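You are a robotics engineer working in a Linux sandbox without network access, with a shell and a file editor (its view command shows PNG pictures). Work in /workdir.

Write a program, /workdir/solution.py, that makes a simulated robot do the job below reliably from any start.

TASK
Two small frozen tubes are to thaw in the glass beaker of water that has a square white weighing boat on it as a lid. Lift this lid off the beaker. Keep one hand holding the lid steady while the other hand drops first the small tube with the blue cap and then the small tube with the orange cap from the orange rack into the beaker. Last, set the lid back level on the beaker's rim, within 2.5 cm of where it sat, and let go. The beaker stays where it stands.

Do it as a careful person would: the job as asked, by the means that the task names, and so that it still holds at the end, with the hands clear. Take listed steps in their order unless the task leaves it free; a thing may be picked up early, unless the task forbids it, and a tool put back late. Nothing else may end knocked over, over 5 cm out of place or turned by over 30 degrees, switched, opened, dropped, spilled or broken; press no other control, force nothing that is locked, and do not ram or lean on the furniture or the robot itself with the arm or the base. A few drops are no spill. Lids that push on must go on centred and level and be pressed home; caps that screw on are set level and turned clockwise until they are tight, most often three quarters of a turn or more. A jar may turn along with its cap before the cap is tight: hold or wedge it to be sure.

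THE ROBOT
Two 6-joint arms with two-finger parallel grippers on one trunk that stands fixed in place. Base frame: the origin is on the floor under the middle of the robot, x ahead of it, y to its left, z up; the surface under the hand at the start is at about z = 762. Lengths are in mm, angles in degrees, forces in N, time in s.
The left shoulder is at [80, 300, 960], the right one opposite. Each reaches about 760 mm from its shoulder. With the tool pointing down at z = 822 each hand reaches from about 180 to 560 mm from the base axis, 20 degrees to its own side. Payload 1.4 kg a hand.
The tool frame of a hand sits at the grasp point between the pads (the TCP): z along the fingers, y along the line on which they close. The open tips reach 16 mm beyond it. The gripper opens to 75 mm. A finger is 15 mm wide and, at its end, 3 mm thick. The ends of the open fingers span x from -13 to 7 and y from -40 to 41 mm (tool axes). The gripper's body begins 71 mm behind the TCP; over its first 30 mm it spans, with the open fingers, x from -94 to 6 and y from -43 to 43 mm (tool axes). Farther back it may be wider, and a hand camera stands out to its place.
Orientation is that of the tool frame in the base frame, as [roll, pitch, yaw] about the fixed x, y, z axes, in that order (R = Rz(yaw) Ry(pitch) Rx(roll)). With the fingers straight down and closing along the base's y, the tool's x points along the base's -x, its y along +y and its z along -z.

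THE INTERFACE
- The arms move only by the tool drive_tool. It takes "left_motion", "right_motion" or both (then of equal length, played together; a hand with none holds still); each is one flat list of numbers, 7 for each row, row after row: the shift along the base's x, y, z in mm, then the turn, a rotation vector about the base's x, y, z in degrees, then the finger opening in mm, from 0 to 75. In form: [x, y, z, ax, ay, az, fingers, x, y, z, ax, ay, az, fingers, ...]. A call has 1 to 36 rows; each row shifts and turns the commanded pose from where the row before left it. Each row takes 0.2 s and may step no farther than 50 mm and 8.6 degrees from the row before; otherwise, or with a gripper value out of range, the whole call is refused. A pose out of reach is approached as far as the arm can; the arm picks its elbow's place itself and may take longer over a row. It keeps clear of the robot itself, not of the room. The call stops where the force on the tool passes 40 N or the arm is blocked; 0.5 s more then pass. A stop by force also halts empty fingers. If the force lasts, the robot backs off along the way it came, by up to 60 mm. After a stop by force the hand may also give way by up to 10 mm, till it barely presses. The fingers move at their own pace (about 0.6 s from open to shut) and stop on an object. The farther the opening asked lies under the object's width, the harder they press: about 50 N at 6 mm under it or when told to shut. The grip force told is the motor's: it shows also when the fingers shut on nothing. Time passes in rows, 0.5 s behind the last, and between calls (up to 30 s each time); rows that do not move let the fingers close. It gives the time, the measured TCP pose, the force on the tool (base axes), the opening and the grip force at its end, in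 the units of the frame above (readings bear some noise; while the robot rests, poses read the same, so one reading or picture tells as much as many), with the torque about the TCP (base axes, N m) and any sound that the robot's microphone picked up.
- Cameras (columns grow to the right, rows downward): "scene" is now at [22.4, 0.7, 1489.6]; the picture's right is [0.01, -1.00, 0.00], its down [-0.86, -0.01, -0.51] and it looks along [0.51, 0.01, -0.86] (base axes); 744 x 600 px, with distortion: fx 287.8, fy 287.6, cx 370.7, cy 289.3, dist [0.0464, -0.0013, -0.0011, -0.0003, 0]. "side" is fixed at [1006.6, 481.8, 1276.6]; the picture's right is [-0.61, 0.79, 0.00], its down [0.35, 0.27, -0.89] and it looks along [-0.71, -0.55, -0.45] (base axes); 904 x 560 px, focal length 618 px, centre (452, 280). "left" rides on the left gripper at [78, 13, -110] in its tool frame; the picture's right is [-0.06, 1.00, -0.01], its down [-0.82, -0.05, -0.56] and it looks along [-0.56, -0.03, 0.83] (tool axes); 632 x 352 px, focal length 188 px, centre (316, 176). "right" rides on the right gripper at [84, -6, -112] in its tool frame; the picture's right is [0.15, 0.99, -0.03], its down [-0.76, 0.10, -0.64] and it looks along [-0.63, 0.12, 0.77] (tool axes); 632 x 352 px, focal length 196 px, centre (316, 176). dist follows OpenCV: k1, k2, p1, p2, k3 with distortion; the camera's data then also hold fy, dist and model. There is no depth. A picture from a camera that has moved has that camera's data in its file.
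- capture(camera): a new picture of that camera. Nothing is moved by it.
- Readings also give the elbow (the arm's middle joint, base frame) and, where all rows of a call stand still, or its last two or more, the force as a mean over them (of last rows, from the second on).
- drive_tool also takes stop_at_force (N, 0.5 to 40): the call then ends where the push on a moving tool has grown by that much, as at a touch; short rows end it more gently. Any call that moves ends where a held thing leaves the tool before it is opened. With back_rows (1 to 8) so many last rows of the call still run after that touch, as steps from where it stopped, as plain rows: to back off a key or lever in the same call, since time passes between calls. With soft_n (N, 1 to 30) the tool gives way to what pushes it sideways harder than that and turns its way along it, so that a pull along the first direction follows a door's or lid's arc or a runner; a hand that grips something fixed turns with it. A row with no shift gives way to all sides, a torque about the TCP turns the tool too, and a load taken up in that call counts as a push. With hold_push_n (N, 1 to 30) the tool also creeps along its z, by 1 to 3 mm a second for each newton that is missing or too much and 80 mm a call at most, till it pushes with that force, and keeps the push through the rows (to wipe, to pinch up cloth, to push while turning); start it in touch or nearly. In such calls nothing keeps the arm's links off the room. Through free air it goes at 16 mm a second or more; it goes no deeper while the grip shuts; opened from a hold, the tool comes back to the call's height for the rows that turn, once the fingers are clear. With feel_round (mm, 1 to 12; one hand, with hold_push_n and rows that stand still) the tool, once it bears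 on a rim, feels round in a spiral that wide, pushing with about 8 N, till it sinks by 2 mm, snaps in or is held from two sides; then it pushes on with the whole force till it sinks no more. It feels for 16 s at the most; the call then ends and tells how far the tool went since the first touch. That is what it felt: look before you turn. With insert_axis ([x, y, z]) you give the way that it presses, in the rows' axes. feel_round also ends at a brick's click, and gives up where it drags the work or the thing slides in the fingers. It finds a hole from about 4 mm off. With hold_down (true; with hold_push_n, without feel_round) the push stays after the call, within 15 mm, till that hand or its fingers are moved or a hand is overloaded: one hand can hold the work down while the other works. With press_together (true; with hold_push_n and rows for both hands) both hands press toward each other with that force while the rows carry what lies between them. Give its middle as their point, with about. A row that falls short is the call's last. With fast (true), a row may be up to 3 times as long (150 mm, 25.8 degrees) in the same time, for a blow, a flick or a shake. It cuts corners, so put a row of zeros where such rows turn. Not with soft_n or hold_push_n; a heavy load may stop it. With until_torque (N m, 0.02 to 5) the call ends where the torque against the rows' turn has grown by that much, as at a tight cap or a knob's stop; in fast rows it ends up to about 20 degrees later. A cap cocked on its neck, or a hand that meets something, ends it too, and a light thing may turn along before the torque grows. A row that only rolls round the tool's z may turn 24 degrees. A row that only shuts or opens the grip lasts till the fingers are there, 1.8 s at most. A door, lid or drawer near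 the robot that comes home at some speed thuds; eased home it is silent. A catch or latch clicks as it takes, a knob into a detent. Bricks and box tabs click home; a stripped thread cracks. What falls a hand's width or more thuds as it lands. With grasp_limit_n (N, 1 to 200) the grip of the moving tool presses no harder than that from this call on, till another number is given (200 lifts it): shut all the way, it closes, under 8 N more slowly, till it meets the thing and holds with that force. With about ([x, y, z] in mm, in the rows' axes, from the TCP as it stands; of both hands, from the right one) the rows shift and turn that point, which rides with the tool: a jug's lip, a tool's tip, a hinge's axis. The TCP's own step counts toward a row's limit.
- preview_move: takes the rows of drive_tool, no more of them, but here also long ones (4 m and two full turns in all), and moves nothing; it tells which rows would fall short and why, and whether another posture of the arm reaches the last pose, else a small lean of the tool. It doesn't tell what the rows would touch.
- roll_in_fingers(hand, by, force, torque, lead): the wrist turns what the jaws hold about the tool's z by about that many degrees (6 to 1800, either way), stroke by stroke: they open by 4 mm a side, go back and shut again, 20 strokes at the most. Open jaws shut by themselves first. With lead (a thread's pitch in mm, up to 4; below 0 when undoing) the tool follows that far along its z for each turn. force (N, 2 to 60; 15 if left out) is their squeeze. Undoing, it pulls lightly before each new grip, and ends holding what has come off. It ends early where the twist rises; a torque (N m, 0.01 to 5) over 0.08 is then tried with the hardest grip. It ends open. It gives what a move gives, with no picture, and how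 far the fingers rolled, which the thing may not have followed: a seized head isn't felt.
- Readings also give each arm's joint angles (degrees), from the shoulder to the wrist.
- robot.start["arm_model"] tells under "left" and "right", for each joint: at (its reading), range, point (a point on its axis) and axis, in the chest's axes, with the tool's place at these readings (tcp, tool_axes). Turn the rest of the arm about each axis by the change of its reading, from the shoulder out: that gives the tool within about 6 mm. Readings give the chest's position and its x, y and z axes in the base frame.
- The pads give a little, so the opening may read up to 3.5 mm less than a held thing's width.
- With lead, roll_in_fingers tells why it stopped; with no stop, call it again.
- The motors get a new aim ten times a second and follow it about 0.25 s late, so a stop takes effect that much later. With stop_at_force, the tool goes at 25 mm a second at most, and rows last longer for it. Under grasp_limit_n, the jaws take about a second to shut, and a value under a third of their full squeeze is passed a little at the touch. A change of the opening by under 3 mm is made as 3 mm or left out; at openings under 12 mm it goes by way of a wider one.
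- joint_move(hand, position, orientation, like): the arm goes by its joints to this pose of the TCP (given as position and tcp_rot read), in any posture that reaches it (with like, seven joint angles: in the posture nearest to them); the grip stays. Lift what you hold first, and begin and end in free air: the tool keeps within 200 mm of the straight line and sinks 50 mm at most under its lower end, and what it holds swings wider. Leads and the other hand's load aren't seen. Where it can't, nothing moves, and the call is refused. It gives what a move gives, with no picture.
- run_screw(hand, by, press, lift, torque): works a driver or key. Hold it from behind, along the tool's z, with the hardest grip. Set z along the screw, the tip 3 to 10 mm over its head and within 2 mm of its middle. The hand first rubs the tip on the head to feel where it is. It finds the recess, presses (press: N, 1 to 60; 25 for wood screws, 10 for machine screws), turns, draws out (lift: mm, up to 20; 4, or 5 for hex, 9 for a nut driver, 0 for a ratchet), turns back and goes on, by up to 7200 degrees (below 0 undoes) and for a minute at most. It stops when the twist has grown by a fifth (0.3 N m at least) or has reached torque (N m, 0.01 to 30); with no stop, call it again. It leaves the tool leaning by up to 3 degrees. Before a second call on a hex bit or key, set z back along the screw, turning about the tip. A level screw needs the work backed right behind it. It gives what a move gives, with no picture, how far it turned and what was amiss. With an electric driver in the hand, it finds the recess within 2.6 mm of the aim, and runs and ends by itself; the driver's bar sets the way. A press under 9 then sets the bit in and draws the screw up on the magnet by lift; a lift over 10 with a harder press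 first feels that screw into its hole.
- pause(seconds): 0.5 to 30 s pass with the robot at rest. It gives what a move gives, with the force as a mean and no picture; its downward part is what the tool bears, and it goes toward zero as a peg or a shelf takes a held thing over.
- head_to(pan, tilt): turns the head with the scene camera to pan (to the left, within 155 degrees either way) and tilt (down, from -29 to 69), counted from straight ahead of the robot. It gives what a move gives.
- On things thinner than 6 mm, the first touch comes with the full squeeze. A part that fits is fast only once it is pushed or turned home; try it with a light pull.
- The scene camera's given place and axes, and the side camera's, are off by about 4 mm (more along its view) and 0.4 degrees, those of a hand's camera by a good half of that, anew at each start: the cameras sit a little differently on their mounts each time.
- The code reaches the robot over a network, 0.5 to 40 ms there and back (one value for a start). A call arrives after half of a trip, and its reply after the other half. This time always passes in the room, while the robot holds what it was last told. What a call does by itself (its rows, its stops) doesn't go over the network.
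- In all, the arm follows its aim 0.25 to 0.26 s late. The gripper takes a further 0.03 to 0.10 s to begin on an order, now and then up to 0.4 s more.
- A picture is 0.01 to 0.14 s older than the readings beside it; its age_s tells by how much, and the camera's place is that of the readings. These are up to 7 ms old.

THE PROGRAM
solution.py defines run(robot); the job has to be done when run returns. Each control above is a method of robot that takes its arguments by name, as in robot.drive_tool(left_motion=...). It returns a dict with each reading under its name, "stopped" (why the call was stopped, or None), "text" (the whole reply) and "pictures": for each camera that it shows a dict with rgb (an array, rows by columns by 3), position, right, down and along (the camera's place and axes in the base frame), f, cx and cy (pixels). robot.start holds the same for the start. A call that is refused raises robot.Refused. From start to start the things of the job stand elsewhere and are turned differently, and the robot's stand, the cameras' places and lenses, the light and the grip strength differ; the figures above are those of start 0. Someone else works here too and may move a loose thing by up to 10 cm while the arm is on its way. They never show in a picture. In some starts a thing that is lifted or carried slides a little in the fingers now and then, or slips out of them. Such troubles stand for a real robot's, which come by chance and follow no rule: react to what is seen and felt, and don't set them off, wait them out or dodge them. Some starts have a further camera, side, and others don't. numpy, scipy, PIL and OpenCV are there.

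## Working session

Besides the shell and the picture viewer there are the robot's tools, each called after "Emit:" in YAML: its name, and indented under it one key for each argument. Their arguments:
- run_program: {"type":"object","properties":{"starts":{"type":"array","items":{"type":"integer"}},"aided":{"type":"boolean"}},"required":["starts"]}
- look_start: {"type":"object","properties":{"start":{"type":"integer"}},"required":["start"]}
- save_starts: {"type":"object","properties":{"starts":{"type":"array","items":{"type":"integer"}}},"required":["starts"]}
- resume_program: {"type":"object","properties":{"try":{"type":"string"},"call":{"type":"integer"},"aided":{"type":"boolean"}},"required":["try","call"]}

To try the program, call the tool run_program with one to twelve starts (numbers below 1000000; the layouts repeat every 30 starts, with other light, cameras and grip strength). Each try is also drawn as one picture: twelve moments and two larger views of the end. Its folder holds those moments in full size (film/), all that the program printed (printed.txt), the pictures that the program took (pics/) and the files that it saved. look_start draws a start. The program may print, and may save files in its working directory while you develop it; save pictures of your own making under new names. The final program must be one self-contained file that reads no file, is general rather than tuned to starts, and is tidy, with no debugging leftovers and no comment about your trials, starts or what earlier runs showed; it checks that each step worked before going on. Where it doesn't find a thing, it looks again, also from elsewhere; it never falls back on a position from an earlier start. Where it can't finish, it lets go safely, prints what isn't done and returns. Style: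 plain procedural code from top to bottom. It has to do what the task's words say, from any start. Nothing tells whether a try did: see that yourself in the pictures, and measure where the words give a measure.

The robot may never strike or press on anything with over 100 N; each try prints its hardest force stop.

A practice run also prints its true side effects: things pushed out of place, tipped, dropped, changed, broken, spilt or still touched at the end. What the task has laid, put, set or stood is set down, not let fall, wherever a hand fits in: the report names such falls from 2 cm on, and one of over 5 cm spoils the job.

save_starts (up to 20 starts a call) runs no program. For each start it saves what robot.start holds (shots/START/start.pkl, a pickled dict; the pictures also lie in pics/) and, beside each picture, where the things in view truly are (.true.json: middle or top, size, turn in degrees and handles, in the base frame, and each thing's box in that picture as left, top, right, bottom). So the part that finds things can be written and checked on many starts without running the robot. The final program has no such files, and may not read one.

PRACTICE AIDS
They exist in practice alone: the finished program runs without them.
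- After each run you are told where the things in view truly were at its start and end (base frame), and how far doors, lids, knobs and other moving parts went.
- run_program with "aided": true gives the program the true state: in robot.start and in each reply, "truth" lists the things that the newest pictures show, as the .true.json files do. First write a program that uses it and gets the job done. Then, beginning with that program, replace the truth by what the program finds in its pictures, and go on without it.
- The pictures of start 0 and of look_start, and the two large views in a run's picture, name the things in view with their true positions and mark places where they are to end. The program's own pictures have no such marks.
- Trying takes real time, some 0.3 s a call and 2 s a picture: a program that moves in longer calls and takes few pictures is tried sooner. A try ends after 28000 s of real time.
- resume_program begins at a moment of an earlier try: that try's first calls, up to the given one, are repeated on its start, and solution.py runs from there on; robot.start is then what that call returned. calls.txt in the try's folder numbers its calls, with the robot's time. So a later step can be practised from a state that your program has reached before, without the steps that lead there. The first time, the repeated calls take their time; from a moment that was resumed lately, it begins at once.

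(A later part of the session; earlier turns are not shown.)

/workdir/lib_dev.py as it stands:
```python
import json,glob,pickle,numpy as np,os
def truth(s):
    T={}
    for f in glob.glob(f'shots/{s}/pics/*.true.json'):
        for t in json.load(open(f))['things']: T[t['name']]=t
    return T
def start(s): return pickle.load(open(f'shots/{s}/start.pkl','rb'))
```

View /workdir/v/m0.png

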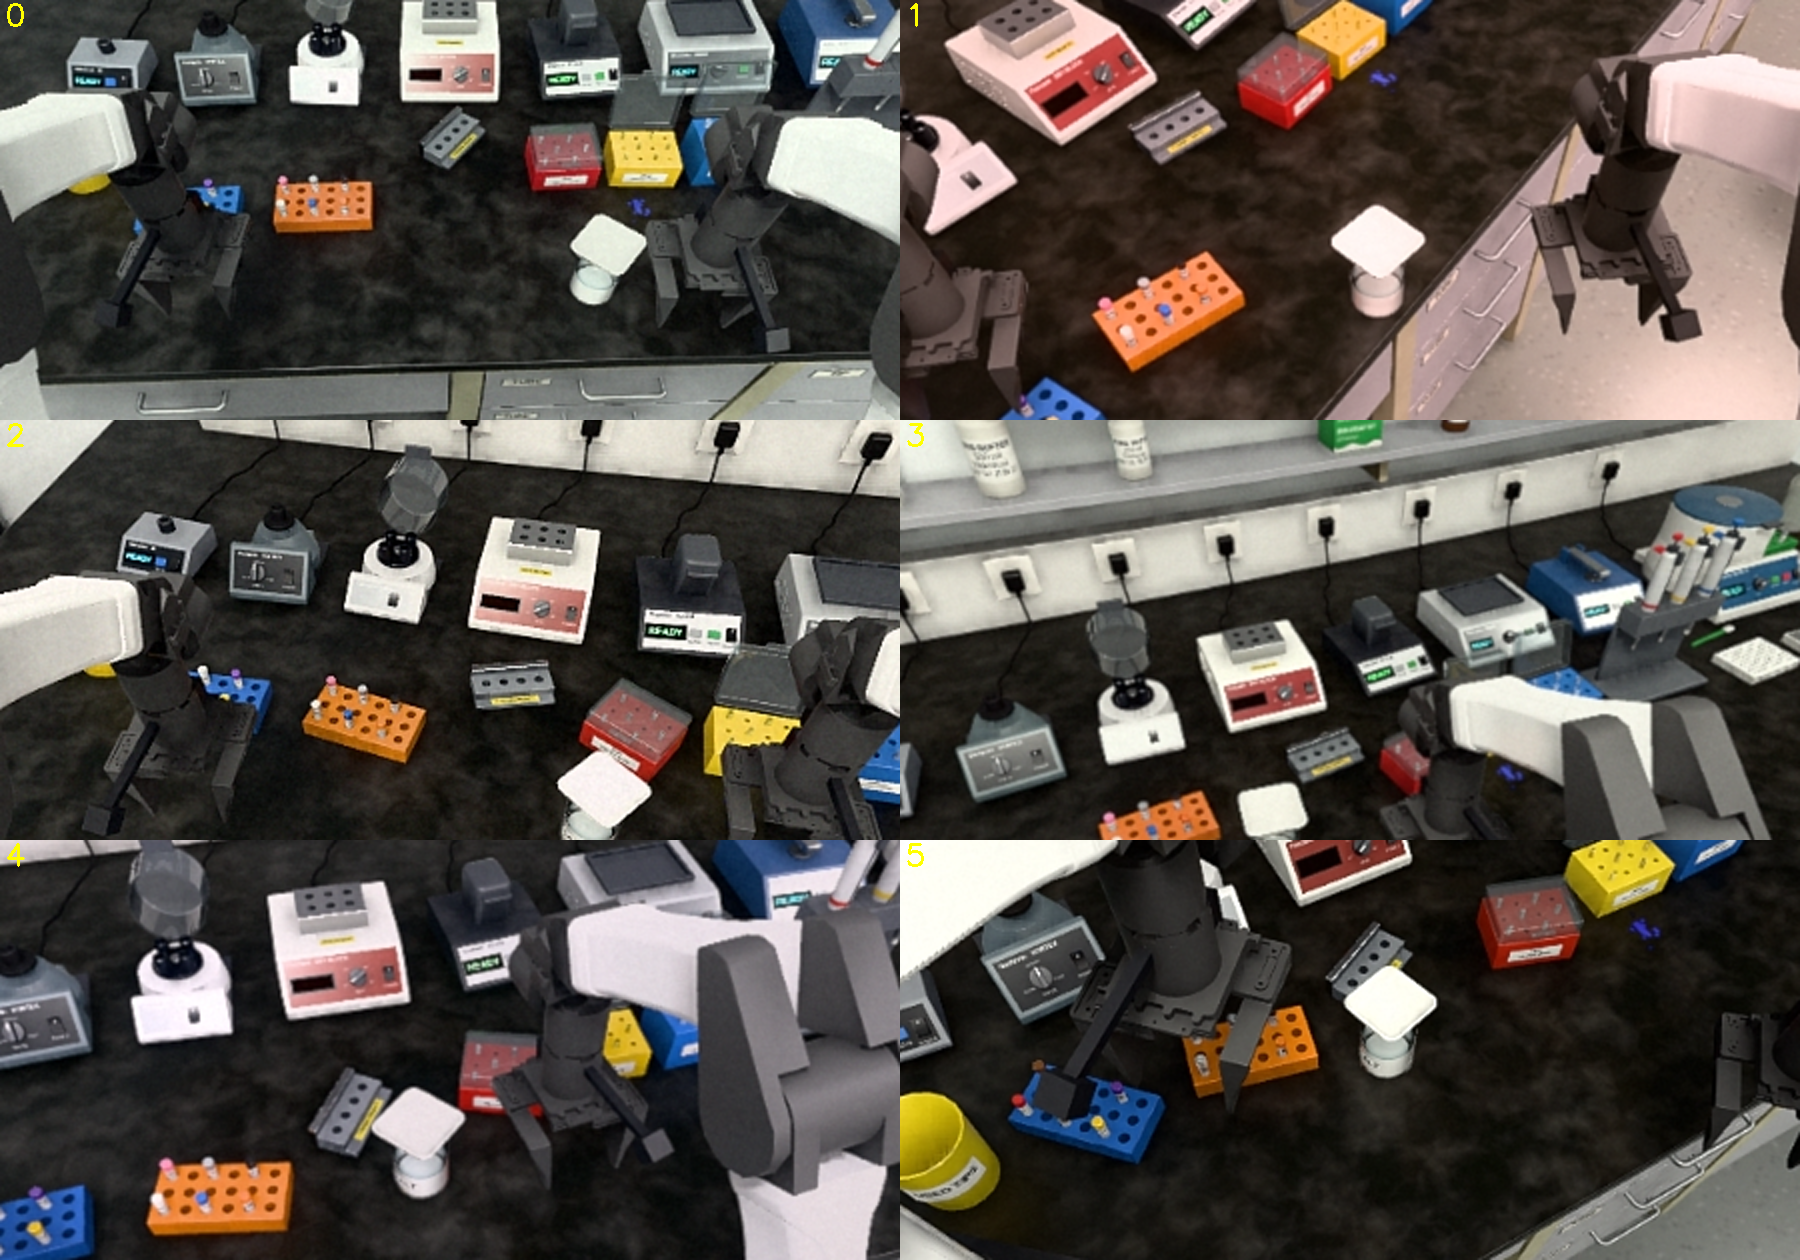

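```bash
cd /workdir; python3 -c "
from lib_dev import *
import cv2
for s in range(20):
    T=truth(s); d=start(s)
    print('---',s,list(d['pictures']), d['left_position'],d['right_position'],d['head pan, tilt'],[ (p['f'],p['rgb'].shape[:2],p.get('dist')) for p in d['pictures'].values()])
    for n in sorted(T):
        if not any(k in n for k in ('frozen','master','beaker','boat','reagent','rack')): continue
        t=T[n]; print('   ',{k:v for k,v in t.items() if k not in ('box','tilt')})
for k in range(4):
    ims=[]
    for s in range(k*6,min(20,k*6+6)):
        im=start(s)['pictures']['scene']['rgb'].copy()
        im=cv2.resize(im,(744,600))[60:480]
        cv2.putText(im,str(s),(5,25),0,1,(255,255,0),2)
        ims.append(im)
    while len(ims)<6: ims.append(ims[0]*0)
    cv2.imwrite(f'v/m{k}.png',np.vstack([np.hstack(ims[i:i+2]) for i in (0,2,4)])[...,::-1])
"
```

```text
--- 0 ['scene', 'right', 'left', 'side'] [397.4, 303.2, 886.2] [393.3, -303.2, 884.6] [0.6, 59.0] [(287.8, (600, 744), array([ 0.0464, -0.0013, -0.0011, -0.0003,  0.    ])), (195.5, (352, 632), None), (187.9, (352, 632), None), (617.7, (560, 904), None)]
    {'name': 'frozen buffer tube', 'centre': [640.0, 209.0, 786.0], 'size': [11.0, 11.0, 40.0], 'yaw': 75.0, 'foot_top_z': [766.0, 805.0]}
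    {'name': 'frozen buffer tube cap', 'centre': [640.0, 209.0, 810.0], 'size': [13.0, 12.0, 9.0], 'yaw': 75.0, 'foot_top_z': [806.0, 815.0]}
    {'name': 'master mix tube', 'centre': [643.0, 161.0, 786.0], 'size': [11.0, 11.0, 40.0], 'yaw': -96.0, 'foot_top_z': [766.0, 805.0]}
    {'name': 'master mix tube cap', 'centre': [643.0, 161.0, 810.0], 'size': [13.0, 12.0, 9.0], 'yaw': -96.0, 'foot_top_z': [806.0, 815.0]}
    {'name': 'salt beaker', 'centre': [518.0, -221.0, 807.0], 'size': [68.0, 68.0, 90.0], 'yaw': 52.0, 'foot_top_z': [762.0, 852.0]}
    {'name': 'sample rack', 'centre': [648.0, 410.0, 775.0], 'size': [152.0, 80.0, 26.0], 'yaw': -84.0, 'foot_top_z': [762.0, 788.0]}
    {'name': 'weighing boat', 'centre': [518.0, -221.0, 862.0], 'size': [80.0, 80.0, 20.0], 'yaw': 52.0, 'foot_top_z': [852.0, 872.0]}
--- 1 ['scene', 'right', 'left', 'side'] [398.0, 300.2, 885.6] [396.4, -302.6, 884.4] [-9.6, 56.3] [(371.4, (600, 744), array([ 0.0859, -0.0226,  0.0001, -0.0011,  0.    ])), (210.9, (352, 632), None), (201.8, (352, 632), None), (769.3, (560, 904), None)]
    {'name': 'frozen buffer tube', 'centre': [540.0, 146.0, 778.0], 'size': [11.0, 11.0, 40.0], 'yaw': 51.0, 'foot_top_z': [759.0, 798.0]}
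    {'name': 'master mix tube', 'centre': [563.0, 104.0, 778.0], 'size': [11.0, 11.0, 40.0], 'yaw': -91.0, 'foot_top_z': [759.0, 798.0]}
    {'name': 'salt beaker', 'centre': [551.0, -101.0, 800.0], 'size': [68.0, 68.0, 90.0], 'yaw': 128.0, 'foot_top_z': [755.0, 845.0]}
    {'name': 'sample rack', 'centre': [404.0, 300.0, 768.0], 'size': [152.0, 80.0, 26.0], 'yaw': -43.0, 'foot_top_z': [755.0, 781.0]}
    {'name': 'weighing boat', 'centre': [551.0, -101.0, 855.0], 'size': [80.0, 80.0, 20.0], 'yaw': 128.0, 'foot_top_z': [845.0, 865.0]}
--- 2 ['scene', 'right', 'left', 'side'] [396.0, 303.4, 885.9] [398.5, -303.0, 884.5] [7.0, 51.8] [(336.5, (600, 744), array([ 0.0876, -0.0399,  0.0001, -0.0013,  0.    ])), (205.6, (352, 632), None), (206.8, (352, 632), None), (629.3, (560, 904), None)]
    {'name': 'frozen buffer tube', 'centre': [612.0, 179.0, 784.0], 'size': [11.0, 11.0, 40.0], 'yaw': 7.0, 'foot_top_z': [764.0, 803.0]}
    {'name': 'frozen buffer tube cap', 'centre': [612.0, 179.0, 808.0], 'size': [13.0, 12.0, 9.0], 'yaw': 7.0, 'foot_top_z': [803.0, 812.0]}
    {'name': 'master mix tube', 'centre': [601.0, 132.0, 784.0], 'size': [11.0, 11.0, 40.0], 'yaw': 150.0, 'foot_top_z': [764.0, 803.0]}
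    {'name': 'salt beaker', 'centre': [488.0, -144.0, 805.0], 'size': [68.0, 68.0, 90.0], 'yaw': -133.0, 'foot_top_z': [760.0, 850.0]}
    {'name': 'weighing boat', 'centre': [488.0, -144.0, 860.0], 'size': [80.0, 80.0, 20.0], 'yaw': -133.0, 'foot_top_z': [850.0, 870.0]}
--- 3 ['scene', 'right', 'left', 'side'] [397.6, 302.7, 885.6] [398.9, -302.7, 884.5] [-17.2, 42.8] [(319.8, (600, 744), array([ 0.1   , -0.0364,  0.0003, -0.0009,  0.    ])), (167.0, (352, 632), None), (182.9, (352, 632), None), (748.0, (560, 904), None)]
    {'name': 'frozen buffer tube', 'centre': [663.0, 28.0, 789.0], 'size': [11.0, 11.0, 40.0], 'yaw': 40.0, 'foot_top_z': [770.0, 809.0]}
    {'name': 'master mix tube', 'centre': [670.0, -19.0, 789.0], 'size': [11.0, 11.0, 40.0], 'yaw': -50.0, 'foot_top_z': [770.0, 809.0]}
    {'name': 'salt beaker', 'centre': [598.0, -131.0, 811.0], 'size': [68.0, 68.0, 90.0], 'yaw': 178.0, 'foot_top_z': [766.0, 856.0]}
    {'name': 'sample rack', 'centre': [658.0, 222.0, 779.0], 'size': [152.0, 80.0, 26.0], 'yaw': -112.0, 'foot_top_z': [766.0, 792.0]}
    {'name': 'weighing boat', 'centre': [598.0, -131.0, 866.0], 'size': [80.0, 80.0, 20.0], 'yaw': 178.0, 'foot_top_z': [856.0, 876.0]}
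--- 4 ['scene', 'right', 'left', 'side'] [393.0, 302.9, 887.5] [399.3, -299.8, 884.1] [-19.2, 53.3] [(359.8, (600, 744), array([ 0.0908, -0.033 , -0.0013, -0.0003,  0.    ])), (190.9, (352, 632), None), (211.2, (352, 632), None), (769.3, (560, 904), None)]
    {'name': 'frozen buffer tube', 'centre': [547.0, 92.0, 788.0], 'size': [11.0, 11.0, 40.0], 'yaw': -68.0, 'foot_top_z': [768.0, 808.0]}
    {'name': 'master mix tube', 'centre': [532.0, 46.0, 788.0], 'size': [11.0, 11.0, 40.0], 'yaw': -28.0, 'foot_top_z': [768.0, 808.0]}
    {'name': 'salt beaker', 'centre': [522.0, -160.0, 809.0], 'size': [68.0, 68.0, 90.0], 'yaw': -145.0, 'foot_top_z': [764.0, 854.0]}
    {'name': 'sample rack', 'centre': [592.0, 298.0, 777.0], 'size': [152.0, 80.0, 26.0], 'yaw': -92.0, 'foot_top_z': [764.0, 790.0]}
    {'name': 'weighing boat', 'centre': [522.0, -160.0, 864.0], 'size': [80.0, 80.0, 20.0], 'yaw': -145.0, 'foot_top_z': [854.0, 874.0]}
--- 5 ['scene', 'right', 'left', 'side'] [267.0, 200.8, 1033.3] [397.9, -297.3, 884.7] [12.2, 64.4] [(348.2, (600, 744), array([ 0.0505, -0.0031, -0.0001, -0.0007,  0.    ])), (203.9, (352, 632), None), (168.3, (352, 632), None), (718.9, (560, 904), None)]
    {'name': 'frozen buffer tube', 'centre': [456.0, 242.0, 776.0], 'size': [11.0, 11.0, 40.0], 'yaw': -91.0, 'foot_top_z': [757.0, 796.0]}
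    {'name': 'frozen buffer tube cap', 'centre': [456.0, 242.0, 801.0], 'size': [13.0, 12.0, 9.0], 'yaw': -91.0, 'foot_top_z': [796.0, 805.0]}
    {'name': 'master mix tube', 'centre': [479.0, 200.0, 776.0], 'size': [11.0, 11.0, 40.0], 'yaw': 1.0, 'foot_top_z': [757.0, 796.0]}
    {'name': 'master mix tube cap', 'centre': [479.0, 200.0, 801.0], 'size': [13.0, 12.0, 9.0], 'yaw': 1.0, 'foot_top_z': [796.0, 805.0]}
    {'name': 'salt beaker', 'centre': [516.0, 78.0, 798.0], 'size': [68.0, 68.0, 90.0], 'yaw': -123.0, 'foot_top_z': [753.0, 843.0]}
    {'name': 'weighing boat', 'centre': [516.0, 78.0, 853.0], 'size': [80.0, 80.0, 20.0], 'yaw': -123.0, 'foot_top_z': [843.0, 863.0]}
--- 6 ['scene', 'right', 'left', 'side'] [398.0, 299.0, 885.3] [395.4, -303.0, 884.1] [-12.8, 56.3] [(313.4, (600, 744), array([ 0.0463,  0.0023,  0.0008, -0.0016,  0.    ])), (191.6, (352, 632), None), (187.1, (352, 632), None), (769.3, (560, 904), None)]
    {'name': 'frozen buffer tube', 'centre': [484.0, 227.0, 784.0], 'size': [11.0, 11.0, 40.0], 'yaw': 167.0, 'foot_top_z': [764.0, 804.0]}
    {'name': 'frozen buffer tube cap', 'centre': [484.0, 227.0, 808.0], 'size': [13.0, 12.0, 9.0], 'yaw': 167.0, 'foot_top_z': [804.0, 813.0]}
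    {'name': 'master mix tube', 'centre': [521.0, 195.0, 784.0], 'size': [11.0, 11.0, 40.0], 'yaw': 19.0, 'foot_top_z': [764.0, 804.0]}
    {'name': 'salt beaker', 'centre': [579.0, -138.0, 805.0], 'size': [68.0, 68.0, 90.0], 'yaw': -77.0, 'foot_top_z': [760.0, 850.0]}
    {'name': 'weighing boat', 'centre': [579.0, -138.0, 860.0], 'size': [80.0, 80.0, 20.0], 'yaw': -77.0, 'foot_top_z': [850.0, 870.0]}
--- 7 ['scene', 'right', 'left', 'side'] [306.2, 300.2, 1033.1] [230.0, -486.2, 1033.7] [-10.6, 47.2] [(281.4, (600, 744), array([ 0.0844, -0.0181,  0.0025, -0.0012,  0.    ])), (187.4, (352, 632), None), (197.5, (352, 632), None), (769.3, (560, 904), None)]
    {'name': 'frozen buffer tube', 'centre': [638.0, 76.0, 778.0], 'size': [11.0, 11.0, 40.0], 'yaw': -150.0, 'foot_top_z': [758.0, 798.0]}
    {'name': 'master mix tube', 'centre': [653.0, 30.0, 778.0], 'size': [11.0, 11.0, 40.0], 'yaw': 128.0, 'foot_top_z': [758.0, 798.0]}
    {'name': 'salt beaker', 'centre': [470.0, -175.0, 799.0], 'size': [68.0, 68.0, 90.0], 'yaw': 52.0, 'foot_top_z': [754.0, 844.0]}
    {'name': 'sample rack', 'centre': [641.0, 294.0, 767.0], 'size': [152.0, 80.0, 26.0], 'yaw': -82.0, 'foot_top_z': [754.0, 780.0]}
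    {'name': 'weighing boat', 'centre': [470.0, -175.0, 854.0], 'size': [80.0, 80.0, 20.0], 'yaw': 52.0, 'foot_top_z': [844.0, 864.0]}
--- 8 ['scene', 'right', 'left', 'side'] [280.5, 178.1, 1033.4] [397.6, -299.7, 884.2] [11.6, 49.0] [(385.7, (600, 744), array([ 0.0817, -0.0167,  0.0003, -0.0008,  0.    ])), (199.1, (352, 632), None), (175.4, (352, 632), None), (769.3, (560, 904), None)]
    {'name': 'frozen buffer tube', 'centre': [561.0, 302.0, 777.0], 'size': [11.0, 11.0, 40.0], 'yaw': -134.0, 'foot_top_z': [757.0, 796.0]}
    {'name': 'frozen buffer tube cap', 'centre': [561.0, 302.0, 801.0], 'size': [13.0, 12.0, 9.0], 'yaw': -134.0, 'foot_top_z': [797.0, 806.0]}
    {'name': 'master mix tube', 'centre': [591.0, 264.0, 777.0], 'size': [11.0, 11.0, 40.0], 'yaw': 171.0, 'foot_top_z': [757.0, 796.0]}
    {'name': 'master mix tube cap', 'centre': [591.0, 264.0, 801.0], 'size': [13.0, 12.0, 9.0], 'yaw': 171.0, 'foot_top_z': [797.0, 806.0]}
    {'name': 'salt beaker', 'centre': [674.0, -3.0, 798.0], 'size': [68.0, 68.0, 90.0], 'yaw': 74.0, 'foot_top_z': [753.0, 843.0]}
    {'name': 'weighing boat', 'centre': [674.0, -3.0, 853.0], 'size': [80.0, 80.0, 20.0], 'yaw': 74.0, 'foot_top_z': [843.0, 863.0]}
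--- 9 ['scene', 'right', 'left', 'side'] [397.4, 299.7, 885.9] [399.1, -299.8, 884.4] [-1.7, 60.5] [(298.2, (600, 744), array([ 0.0876, -0.0346, -0.0006,  0.0011,  0.    ])), (210.6, (352, 632), None), (170.3, (352, 632), None), (769.3, (560, 904), None)]
    {'name': 'frozen buffer tube', 'centre': [512.0, 178.0, 780.0], 'size': [11.0, 11.0, 40.0], 'yaw': 97.0, 'foot_top_z': [761.0, 800.0]}
    {'name': 'frozen buffer tube cap', 'centre': [512.0, 178.0, 805.0], 'size': [13.0, 12.0, 9.0], 'yaw': 97.0, 'foot_top_z': [800.0, 809.0]}
    {'name': 'master mix tube', 'centre': [526.0, 132.0, 780.0], 'size': [11.0, 11.0, 40.0], 'yaw': -138.0, 'foot_top_z': [761.0, 800.0]}
    {'name': 'salt beaker', 'centre': [537.0, -168.0, 802.0], 'size': [68.0, 68.0, 90.0], 'yaw': 11.0, 'foot_top_z': [757.0, 847.0]}
    {'name': 'sample rack', 'centre': [526.0, 402.0, 770.0], 'size': [152.0, 80.0, 26.0], 'yaw': -81.0, 'foot_top_z': [757.0, 783.0]}
    {'name': 'weighing boat', 'centre': [537.0, -168.0, 857.0], 'size': [80.0, 80.0, 20.0], 'yaw': 11.0, 'foot_top_z': [847.0, 867.0]}
--- 10 ['scene', 'right', 'left', 'side'] [398.5, 303.0, 885.5] [398.9, -299.5, 884.2] [1.3, 52.5] [(312.8, (600, 744), array([ 0.1   , -0.0114,  0.0006,  0.002 ,  0.    ])), (179.0, (352, 632), None), (187.5, (352, 632), None), (654.0, (560, 904), None)]
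    {'name': 'frozen buffer tube', 'centre': [536.0, 205.0, 790.0], 'size': [11.0, 11.0, 40.0], 'yaw': -16.0, 'foot_top_z': [771.0, 810.0]}
    {'name': 'frozen buffer tube cap', 'centre': [536.0, 205.0, 815.0], 'size': [13.0, 12.0, 9.0], 'yaw': -16.0, 'foot_top_z': [810.0, 819.0]}
    {'name': 'master mix tube', 'centre': [544.0, 157.0, 790.0], 'size': [11.0, 11.0, 40.0], 'yaw': -132.0, 'foot_top_z': [771.0, 810.0]}
    {'name': 'master mix tube cap', 'centre': [544.0, 157.0, 815.0], 'size': [13.0, 12.0, 9.0], 'yaw': -132.0, 'foot_top_z': [810.0, 819.0]}
    {'name': 'reagent rack', 'centre': [562.0, 197.0, 780.0], 'size': [152.0, 80.0, 26.0], 'yaw': -80.0, 'foot_top_z': [767.0, 793.0]}
    {'name': 'salt beaker', 'centre': [484.0, -199.0, 812.0], 'size': [68.0, 68.0, 90.0], 'yaw': -73.0, 'foot_top_z': [767.0, 857.0]}
    {'name': 'sample rack', 'centre': [543.0, 422.0, 780.0], 'size': [152.0, 80.0, 26.0], 'yaw': -83.0, 'foot_top_z': [767.0, 793.0]}
    {'name': 'weighing boat', 'centre': [484.0, -199.0, 867.0], 'size': [80.0, 80.0, 20.0], 'yaw': -73.0, 'foot_top_z': [857.0, 877.0]}
--- 11 ['scene', 'right', 'left', 'side'] [397.3, 303.5, 885.9] [397.5, -302.9, 884.8] [6.0, 62.6] [(356.4, (600, 744), array([ 0.0722, -0.0215,  0.0006, -0.0014,  0.    ])), (203.9, (352, 632), None), (180.8, (352, 632), None), (703.7, (560, 904), None)]
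    {'name': 'frozen buffer tube', 'centre': [559.0, 72.0, 792.0], 'size': [11.0, 11.0, 40.0], 'yaw': 0.0, 'foot_top_z': [772.0, 811.0]}
    {'name': 'master mix tube', 'centre': [594.0, 41.0, 792.0], 'size': [11.0, 11.0, 40.0], 'yaw': -177.0, 'foot_top_z': [772.0, 811.0]}
    {'name': 'salt beaker', 'centre': [532.0, -145.0, 813.0], 'size': [68.0, 68.0, 90.0], 'yaw': 62.0, 'foot_top_z': [768.0, 858.0]}
    {'name': 'sample rack', 'centre': [458.0, 253.0, 781.0], 'size': [152.0, 80.0, 26.0], 'yaw': -48.0, 'foot_top_z': [768.0, 794.0]}
    {'name': 'weighing boat', 'centre': [532.0, -145.0, 868.0], 'size': [80.0, 80.0, 20.0], 'yaw': 62.0, 'foot_top_z': [858.0, 878.0]}
--- 12 ['scene', 'right', 'left', 'side'] [393.1, 299.6, 890.5] [397.5, -302.8, 884.3] [3.9, 55.0] [(340.5, (600, 744), array([ 0.0807, -0.0083, -0.0004, -0.0003,  0.    ])), (176.5, (352, 632), None), (185.4, (352, 632), None), (769.3, (560, 904), None)]
    {'name': 'frozen buffer tube', 'centre': [531.0, 106.0, 781.0], 'size': [11.0, 11.0, 40.0], 'yaw': 31.0, 'foot_top_z': [761.0, 800.0]}
    {'name': 'master mix tube', 'centre': [563.0, 70.0, 781.0], 'size': [11.0, 11.0, 40.0], 'yaw': 141.0, 'foot_top_z': [761.0, 800.0]}
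    {'name': 'salt beaker', 'centre': [525.0, -90.0, 802.0], 'size': [68.0, 68.0, 90.0], 'yaw': -172.0, 'foot_top_z': [757.0, 847.0]}
    {'name': 'sample rack', 'centre': [421.0, 279.0, 770.0], 'size': [152.0, 80.0, 26.0], 'yaw': -46.0, 'foot_top_z': [757.0, 783.0]}
    {'name': 'weighing boat', 'centre': [525.0, -90.0, 857.0], 'size': [80.0, 80.0, 20.0], 'yaw': -172.0, 'foot_top_z': [847.0, 867.0]}
--- 13 ['scene', 'right', 'left', 'side'] [393.3, 298.1, 892.2] [396.4, -302.3, 884.3] [-12.4, 58.5] [(352.3, (600, 744), array([ 0.0777, -0.0264, -0.0002, -0.0006,  0.    ])), (196.2, (352, 632), None), (191.8, (352, 632), None), (720.2, (560, 904), None)]
    {'name': 'frozen buffer tube', 'centre': [542.0, 130.0, 791.0], 'size': [11.0, 11.0, 40.0], 'yaw': 149.0, 'foot_top_z': [771.0, 811.0]}
    {'name': 'master mix tube', 'centre': [550.0, 83.0, 791.0], 'size': [11.0, 11.0, 40.0], 'yaw': -116.0, 'foot_top_z': [771.0, 811.0]}
    {'name': 'salt beaker', 'centre': [489.0, -134.0, 812.0], 'size': [68.0, 68.0, 90.0], 'yaw': -83.0, 'foot_top_z': [767.0, 857.0]}
    {'name': 'sample rack', 'centre': [550.0, 345.0, 780.0], 'size': [152.0, 80.0, 26.0], 'yaw': -83.0, 'foot_top_z': [767.0, 793.0]}
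    {'name': 'weighing boat', 'centre': [489.0, -134.0, 867.0], 'size': [80.0, 80.0, 20.0], 'yaw': -83.0, 'foot_top_z': [857.0, 877.0]}
--- 14 ['scene', 'right', 'left', 'side'] [396.9, 297.3, 884.8] [397.4, -300.0, 884.4] [-10.7, 50.0] [(306.2, (600, 744), array([ 0.0446, -0.0167, -0.0001, -0.0008,  0.    ])), (168.1, (352, 632), None), (207.6, (352, 632), None), (715.1, (560, 904), None)]
    {'name': 'frozen buffer tube', 'centre': [533.0, 190.0, 789.0], 'size': [11.0, 11.0, 40.0], 'yaw': -5.0, 'foot_top_z': [769.0, 809.0]}
    {'name': 'master mix tube', 'centre': [562.0, 152.0, 789.0], 'size': [11.0, 11.0, 40.0], 'yaw': -7.0, 'foot_top_z': [769.0, 809.0]}
    {'name': 'salt beaker', 'centre': [615.0, -134.0, 810.0], 'size': [68.0, 68.0, 90.0], 'yaw': -83.0, 'foot_top_z': [765.0, 855.0]}
    {'name': 'sample rack', 'centre': [422.0, 377.0, 778.0], 'size': [152.0, 80.0, 26.0], 'yaw': -48.0, 'foot_top_z': [765.0, 791.0]}
    {'name': 'weighing boat', 'centre': [615.0, -134.0, 865.0], 'size': [80.0, 80.0, 20.0], 'yaw': -83.0, 'foot_top_z': [855.0, 875.0]}
--- 15 ['scene', 'right', 'left', 'side'] [241.8, 127.8, 1032.6] [396.0, -299.4, 884.3] [3.3, 58.4] [(349.6, (600, 744), array([ 0.0746, -0.0312,  0.0004,  0.0008,  0.    ])), (172.6, (352, 632), None), (202.2, (352, 632), None), (769.3, (560, 904), None)]
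    {'name': 'frozen buffer tube', 'centre': [433.0, 267.0, 776.0], 'size': [11.0, 11.0, 40.0], 'yaw': 115.0, 'foot_top_z': [756.0, 796.0]}
    {'name': 'frozen buffer tube cap', 'centre': [433.0, 267.0, 800.0], 'size': [13.0, 12.0, 9.0], 'yaw': 115.0, 'foot_top_z': [796.0, 805.0]}
    {'name': 'master mix tube', 'centre': [476.0, 245.0, 776.0], 'size': [11.0, 11.0, 40.0], 'yaw': 8.0, 'foot_top_z': [756.0, 796.0]}
    {'name': 'master mix tube cap', 'centre': [476.0, 245.0, 800.0], 'size': [13.0, 12.0, 9.0], 'yaw': 8.0, 'foot_top_z': [796.0, 805.0]}
    {'name': 'reagent rack', 'centre': [454.0, 283.0, 765.0], 'size': [152.0, 80.0, 26.0], 'yaw': -26.0, 'foot_top_z': [752.0, 778.0]}
    {'name': 'salt beaker', 'centre': [514.0, -49.0, 797.0], 'size': [68.0, 68.0, 90.0], 'yaw': -138.0, 'foot_top_z': [752.0, 842.0]}
    {'name': 'weighing boat', 'centre': [514.0, -49.0, 852.0], 'size': [80.0, 80.0, 20.0], 'yaw': -138.0, 'foot_top_z': [842.0, 862.0]}
--- 16 ['scene', 'right', 'left', 'side'] [393.2, 298.0, 892.6] [395.8, -303.0, 884.3] [-5.6, 52.5] [(343.4, (600, 744), array([ 0.071 , -0.0272,  0.0013, -0.0007,  0.    ])), (167.8, (352, 632), None), (188.8, (352, 632), None), (650.4, (560, 904), None)]
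    {'name': 'frozen buffer tube', 'centre': [637.0, 53.0, 783.0], 'size': [11.0, 11.0, 40.0], 'yaw': -166.0, 'foot_top_z': [763.0, 803.0]}
    {'name': 'master mix tube', 'centre': [593.0, 34.0, 783.0], 'size': [11.0, 11.0, 40.0], 'yaw': -73.0, 'foot_top_z': [763.0, 803.0]}
    {'name': 'salt beaker', 'centre': [475.0, -22.0, 804.0], 'size': [68.0, 68.0, 90.0], 'yaw': 61.0, 'foot_top_z': [759.0, 849.0]}
    {'name': 'weighing boat', 'centre': [475.0, -22.0, 859.0], 'size': [80.0, 80.0, 20.0], 'yaw': 61.0, 'foot_top_z': [849.0, 869.0]}
--- 17 ['scene', 'right', 'left', 'side'] [397.4, 297.6, 884.4] [397.7, -299.7, 884.2] [-18.0, 54.1] [(286.4, (600, 744), array([ 0.0671, -0.0137, -0.0006, -0.0022,  0.    ])), (209.2, (352, 632), None), (188.4, (352, 632), None), (729.1, (560, 904), None)]
    {'name': 'frozen buffer tube', 'centre': [492.0, 113.0, 784.0], 'size': [11.0, 11.0, 40.0], 'yaw': -28.0, 'foot_top_z': [764.0, 803.0]}
    {'name': 'master mix tube', 'centre': [487.0, 66.0, 784.0], 'size': [11.0, 11.0, 40.0], 'yaw': -155.0, 'foot_top_z': [764.0, 803.0]}
    {'name': 'salt beaker', 'centre': [476.0, -163.0, 805.0], 'size': [68.0, 68.0, 90.0], 'yaw': -35.0, 'foot_top_z': [760.0, 850.0]}
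    {'name': 'sample rack', 'centre': [500.0, 313.0, 773.0], 'size': [152.0, 80.0, 26.0], 'yaw': -80.0, 'foot_top_z': [760.0, 786.0]}
    {'name': 'weighing boat', 'centre': [476.0, -163.0, 860.0], 'size': [80.0, 80.0, 20.0], 'yaw': -35.0, 'foot_top_z': [850.0, 870.0]}
--- 18 ['scene', 'right', 'left', 'side'] [398.0, 301.3, 886.1] [397.8, -303.0, 884.6] [-7.2, 49.1] [(373.7, (600, 744), array([ 0.0913, -0.0377,  0.0001, -0.0001,  0.    ])), (204.1, (352, 632), None), (189.9, (352, 632), None), (769.3, (560, 904), None)]
    {'name': 'frozen buffer tube', 'centre': [591.0, 158.0, 788.0], 'size': [11.0, 11.0, 40.0], 'yaw': 174.0, 'foot_top_z': [768.0, 808.0]}
    {'name': 'master mix tube', 'centre': [630.0, 130.0, 788.0], 'size': [11.0, 11.0, 40.0], 'yaw': -162.0, 'foot_top_z': [768.0, 808.0]}
    {'name': 'salt beaker', 'centre': [639.0, -177.0, 809.0], 'size': [68.0, 68.0, 90.0], 'yaw': 57.0, 'foot_top_z': [764.0, 854.0]}
    {'name': 'sample rack', 'centre': [437.0, 318.0, 777.0], 'size': [152.0, 80.0, 26.0], 'yaw': -35.0, 'foot_top_z': [764.0, 790.0]}
    {'name': 'weighing boat', 'centre': [639.0, -177.0, 864.0], 'size': [80.0, 80.0, 20.0], 'yaw': 57.0, 'foot_top_z': [854.0, 874.0]}
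--- 19 ['scene', 'right', 'left', 'side'] [254.6, 99.9, 1030.3] [256.3, -467.4, 1028.7] [4.9, 51.7] [(314.8, (600, 744), array([ 0.0825, -0.0235, -0.0003,  0.0008,  0.    ])), (205.3, (352, 632), None), (175.8, (352, 632), None), (769.3, (560, 904), None)]
    {'name': 'frozen buffer tube', 'centre': [537.0, 184.0, 774.0], 'size': [11.0, 11.0, 40.0], 'yaw': 142.0, 'foot_top_z': [754.0, 794.0]}
    {'name': 'frozen buffer tube cap', 'centre': [537.0, 184.0, 798.0], 'size': [13.0, 12.0, 9.0], 'yaw': 142.0, 'foot_top_z': [794.0, 803.0]}
    {'name': 'master mix tube', 'centre': [567.0, 147.0, 774.0], 'size': [11.0, 11.0, 40.0], 'yaw': -21.0, 'foot_top_z': [754.0, 794.0]}
    {'name': 'master mix tube cap', 'centre': [567.0, 147.0, 798.0], 'size': [13.0, 12.0, 9.0], 'yaw': -21.0, 'foot_top_z': [794.0, 803.0]}
    {'name': 'salt beaker', 'centre': [634.0, -140.0, 795.0], 'size': [68.0, 68.0, 90.0], 'yaw': -101.0, 'foot_top_z': [750.0, 840.0]}
    {'name': 'weighing boat', 'centre': [634.0, -140.0, 850.0], 'size': [80.0, 80.0, 20.0], 'yaw': -101.0, 'foot_top_z': [840.0, 860.0]}
```

View /workdir/v/m1.png

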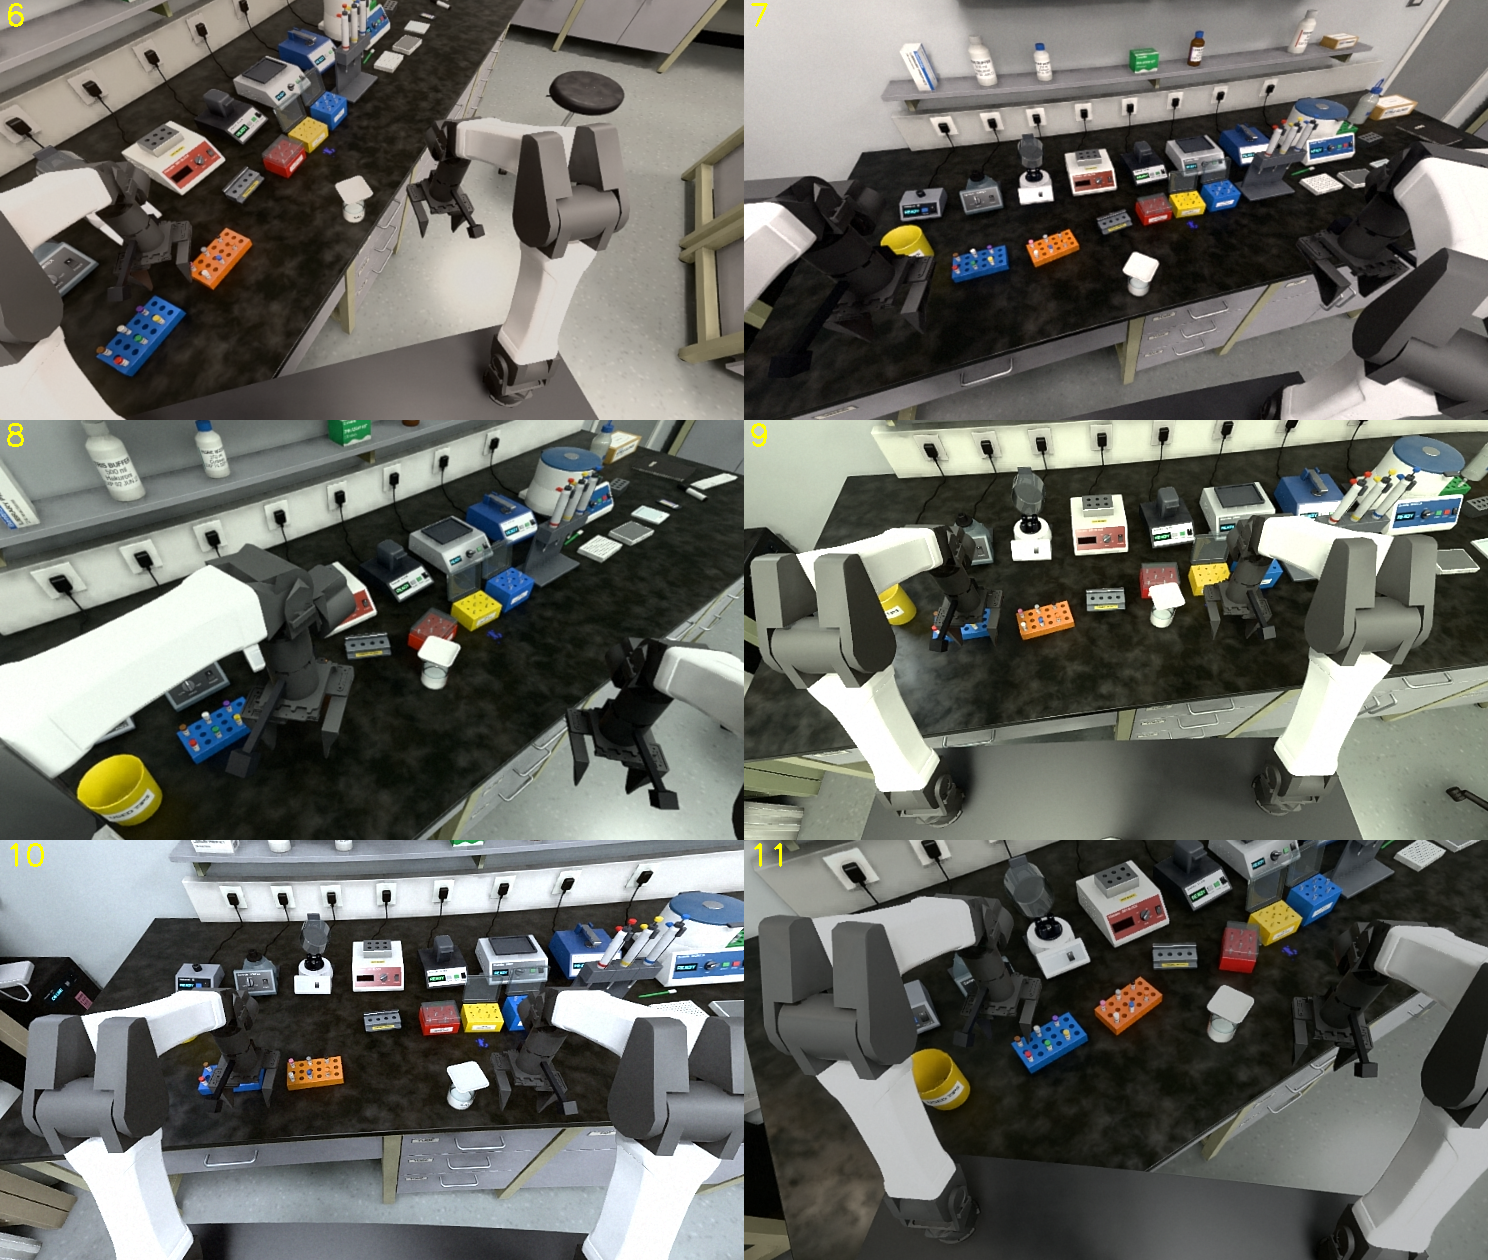

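View /workdir/v/m2.png

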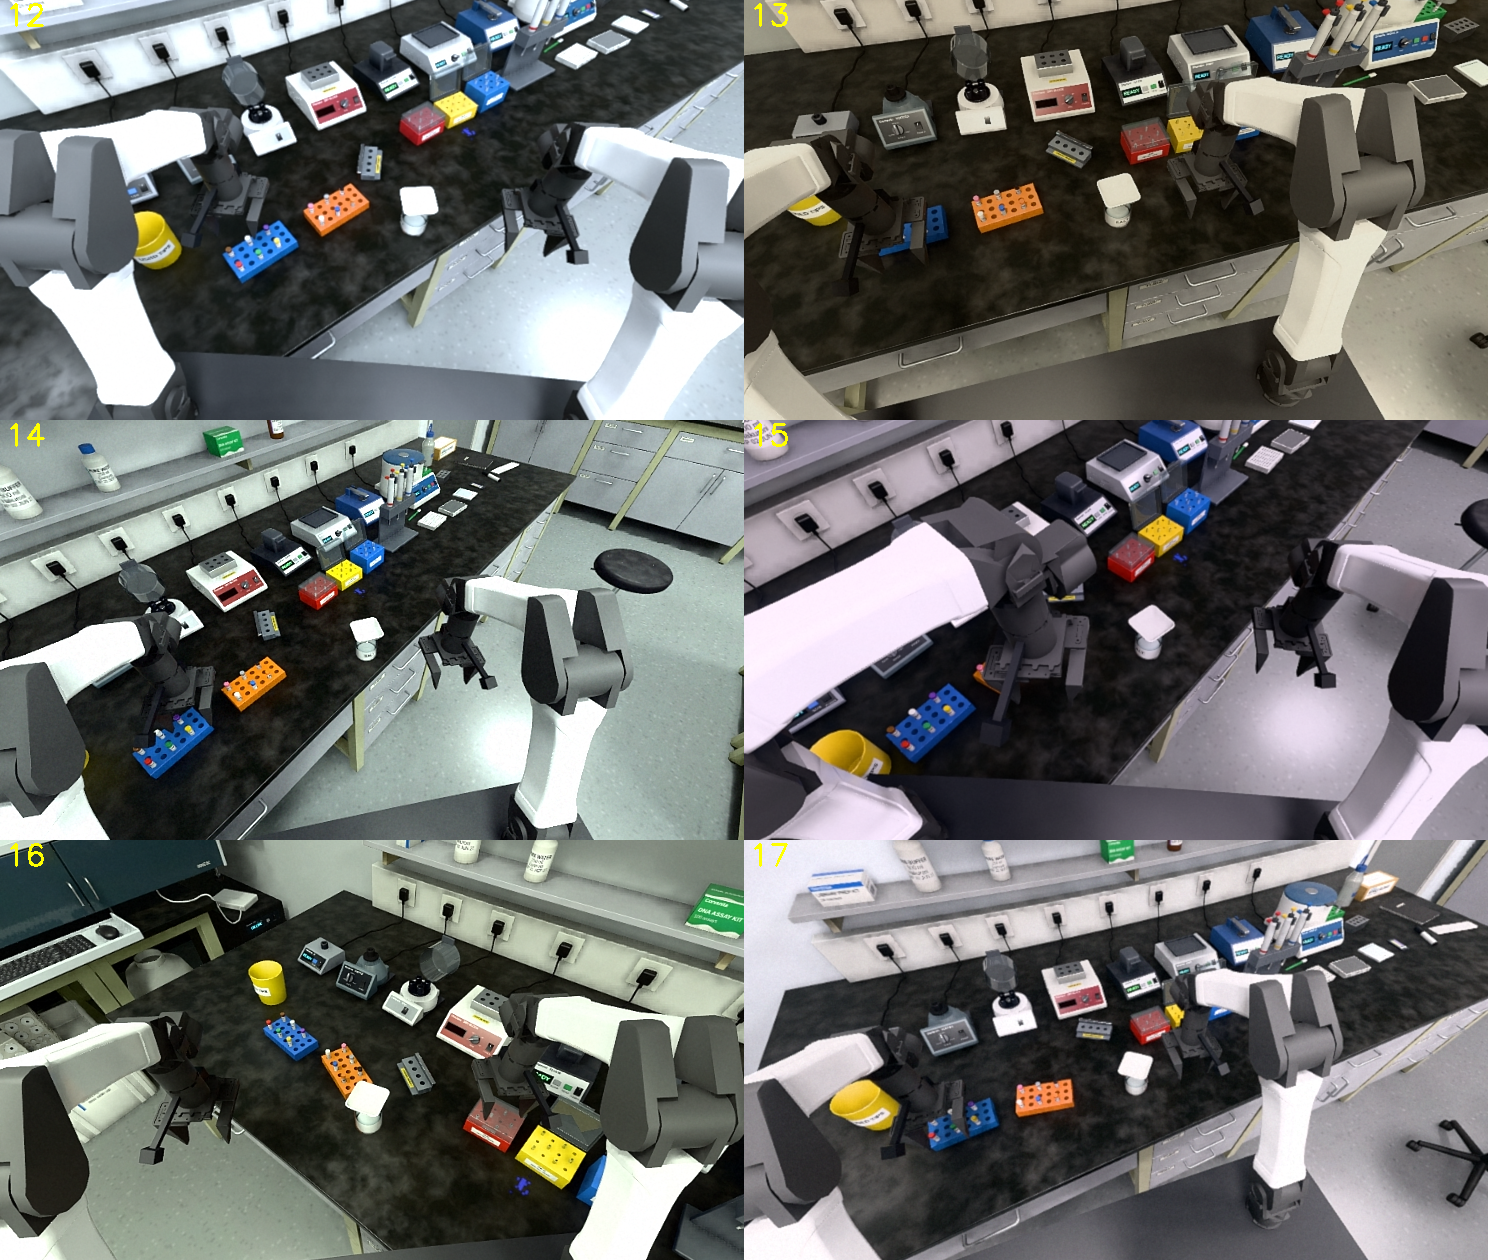

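```bash
cd /workdir; python3 -c "
from lib_dev import *
import cv2
ims=[]
for s in range(20):
    d=start(s)
    for cam in ('side','right','left'):
        for t in json.load(open(f'shots/{s}/pics/000_{cam}.true.json'))['things']:
            if t['name']=='weighing boat' and 'box' in t and t['box'][2]-t['box'][0]>55:
                b=t['box']; w=b[2]-b[0]; cx=(b[0]+b[2])/2; cy=(b[1]+b[3])/2+w*0.35
                im=d['pictures'][cam]['rgb']
                k=300/(w*1.7)
                im=cv2.warpAffine(im,np.array([[k,0,150-k*cx],[0,k,150-k*cy]]),(300,300),flags=cv2.INTER_CUBIC)
                cv2.putText(im,f'{s} {cam} {w}',(5,20),0,.6,(255,255,0),2)
                ims.append(im)
print(len(ims))
ims=ims[:20]
while len(ims)%5: ims.append(ims[0]*0)
cv2.imwrite('v/a.png',np.vstack([np.hstack(ims[i:i+5]) for i in range(0,len(ims),5)])[...,::-1])
"
```

```text
36
```

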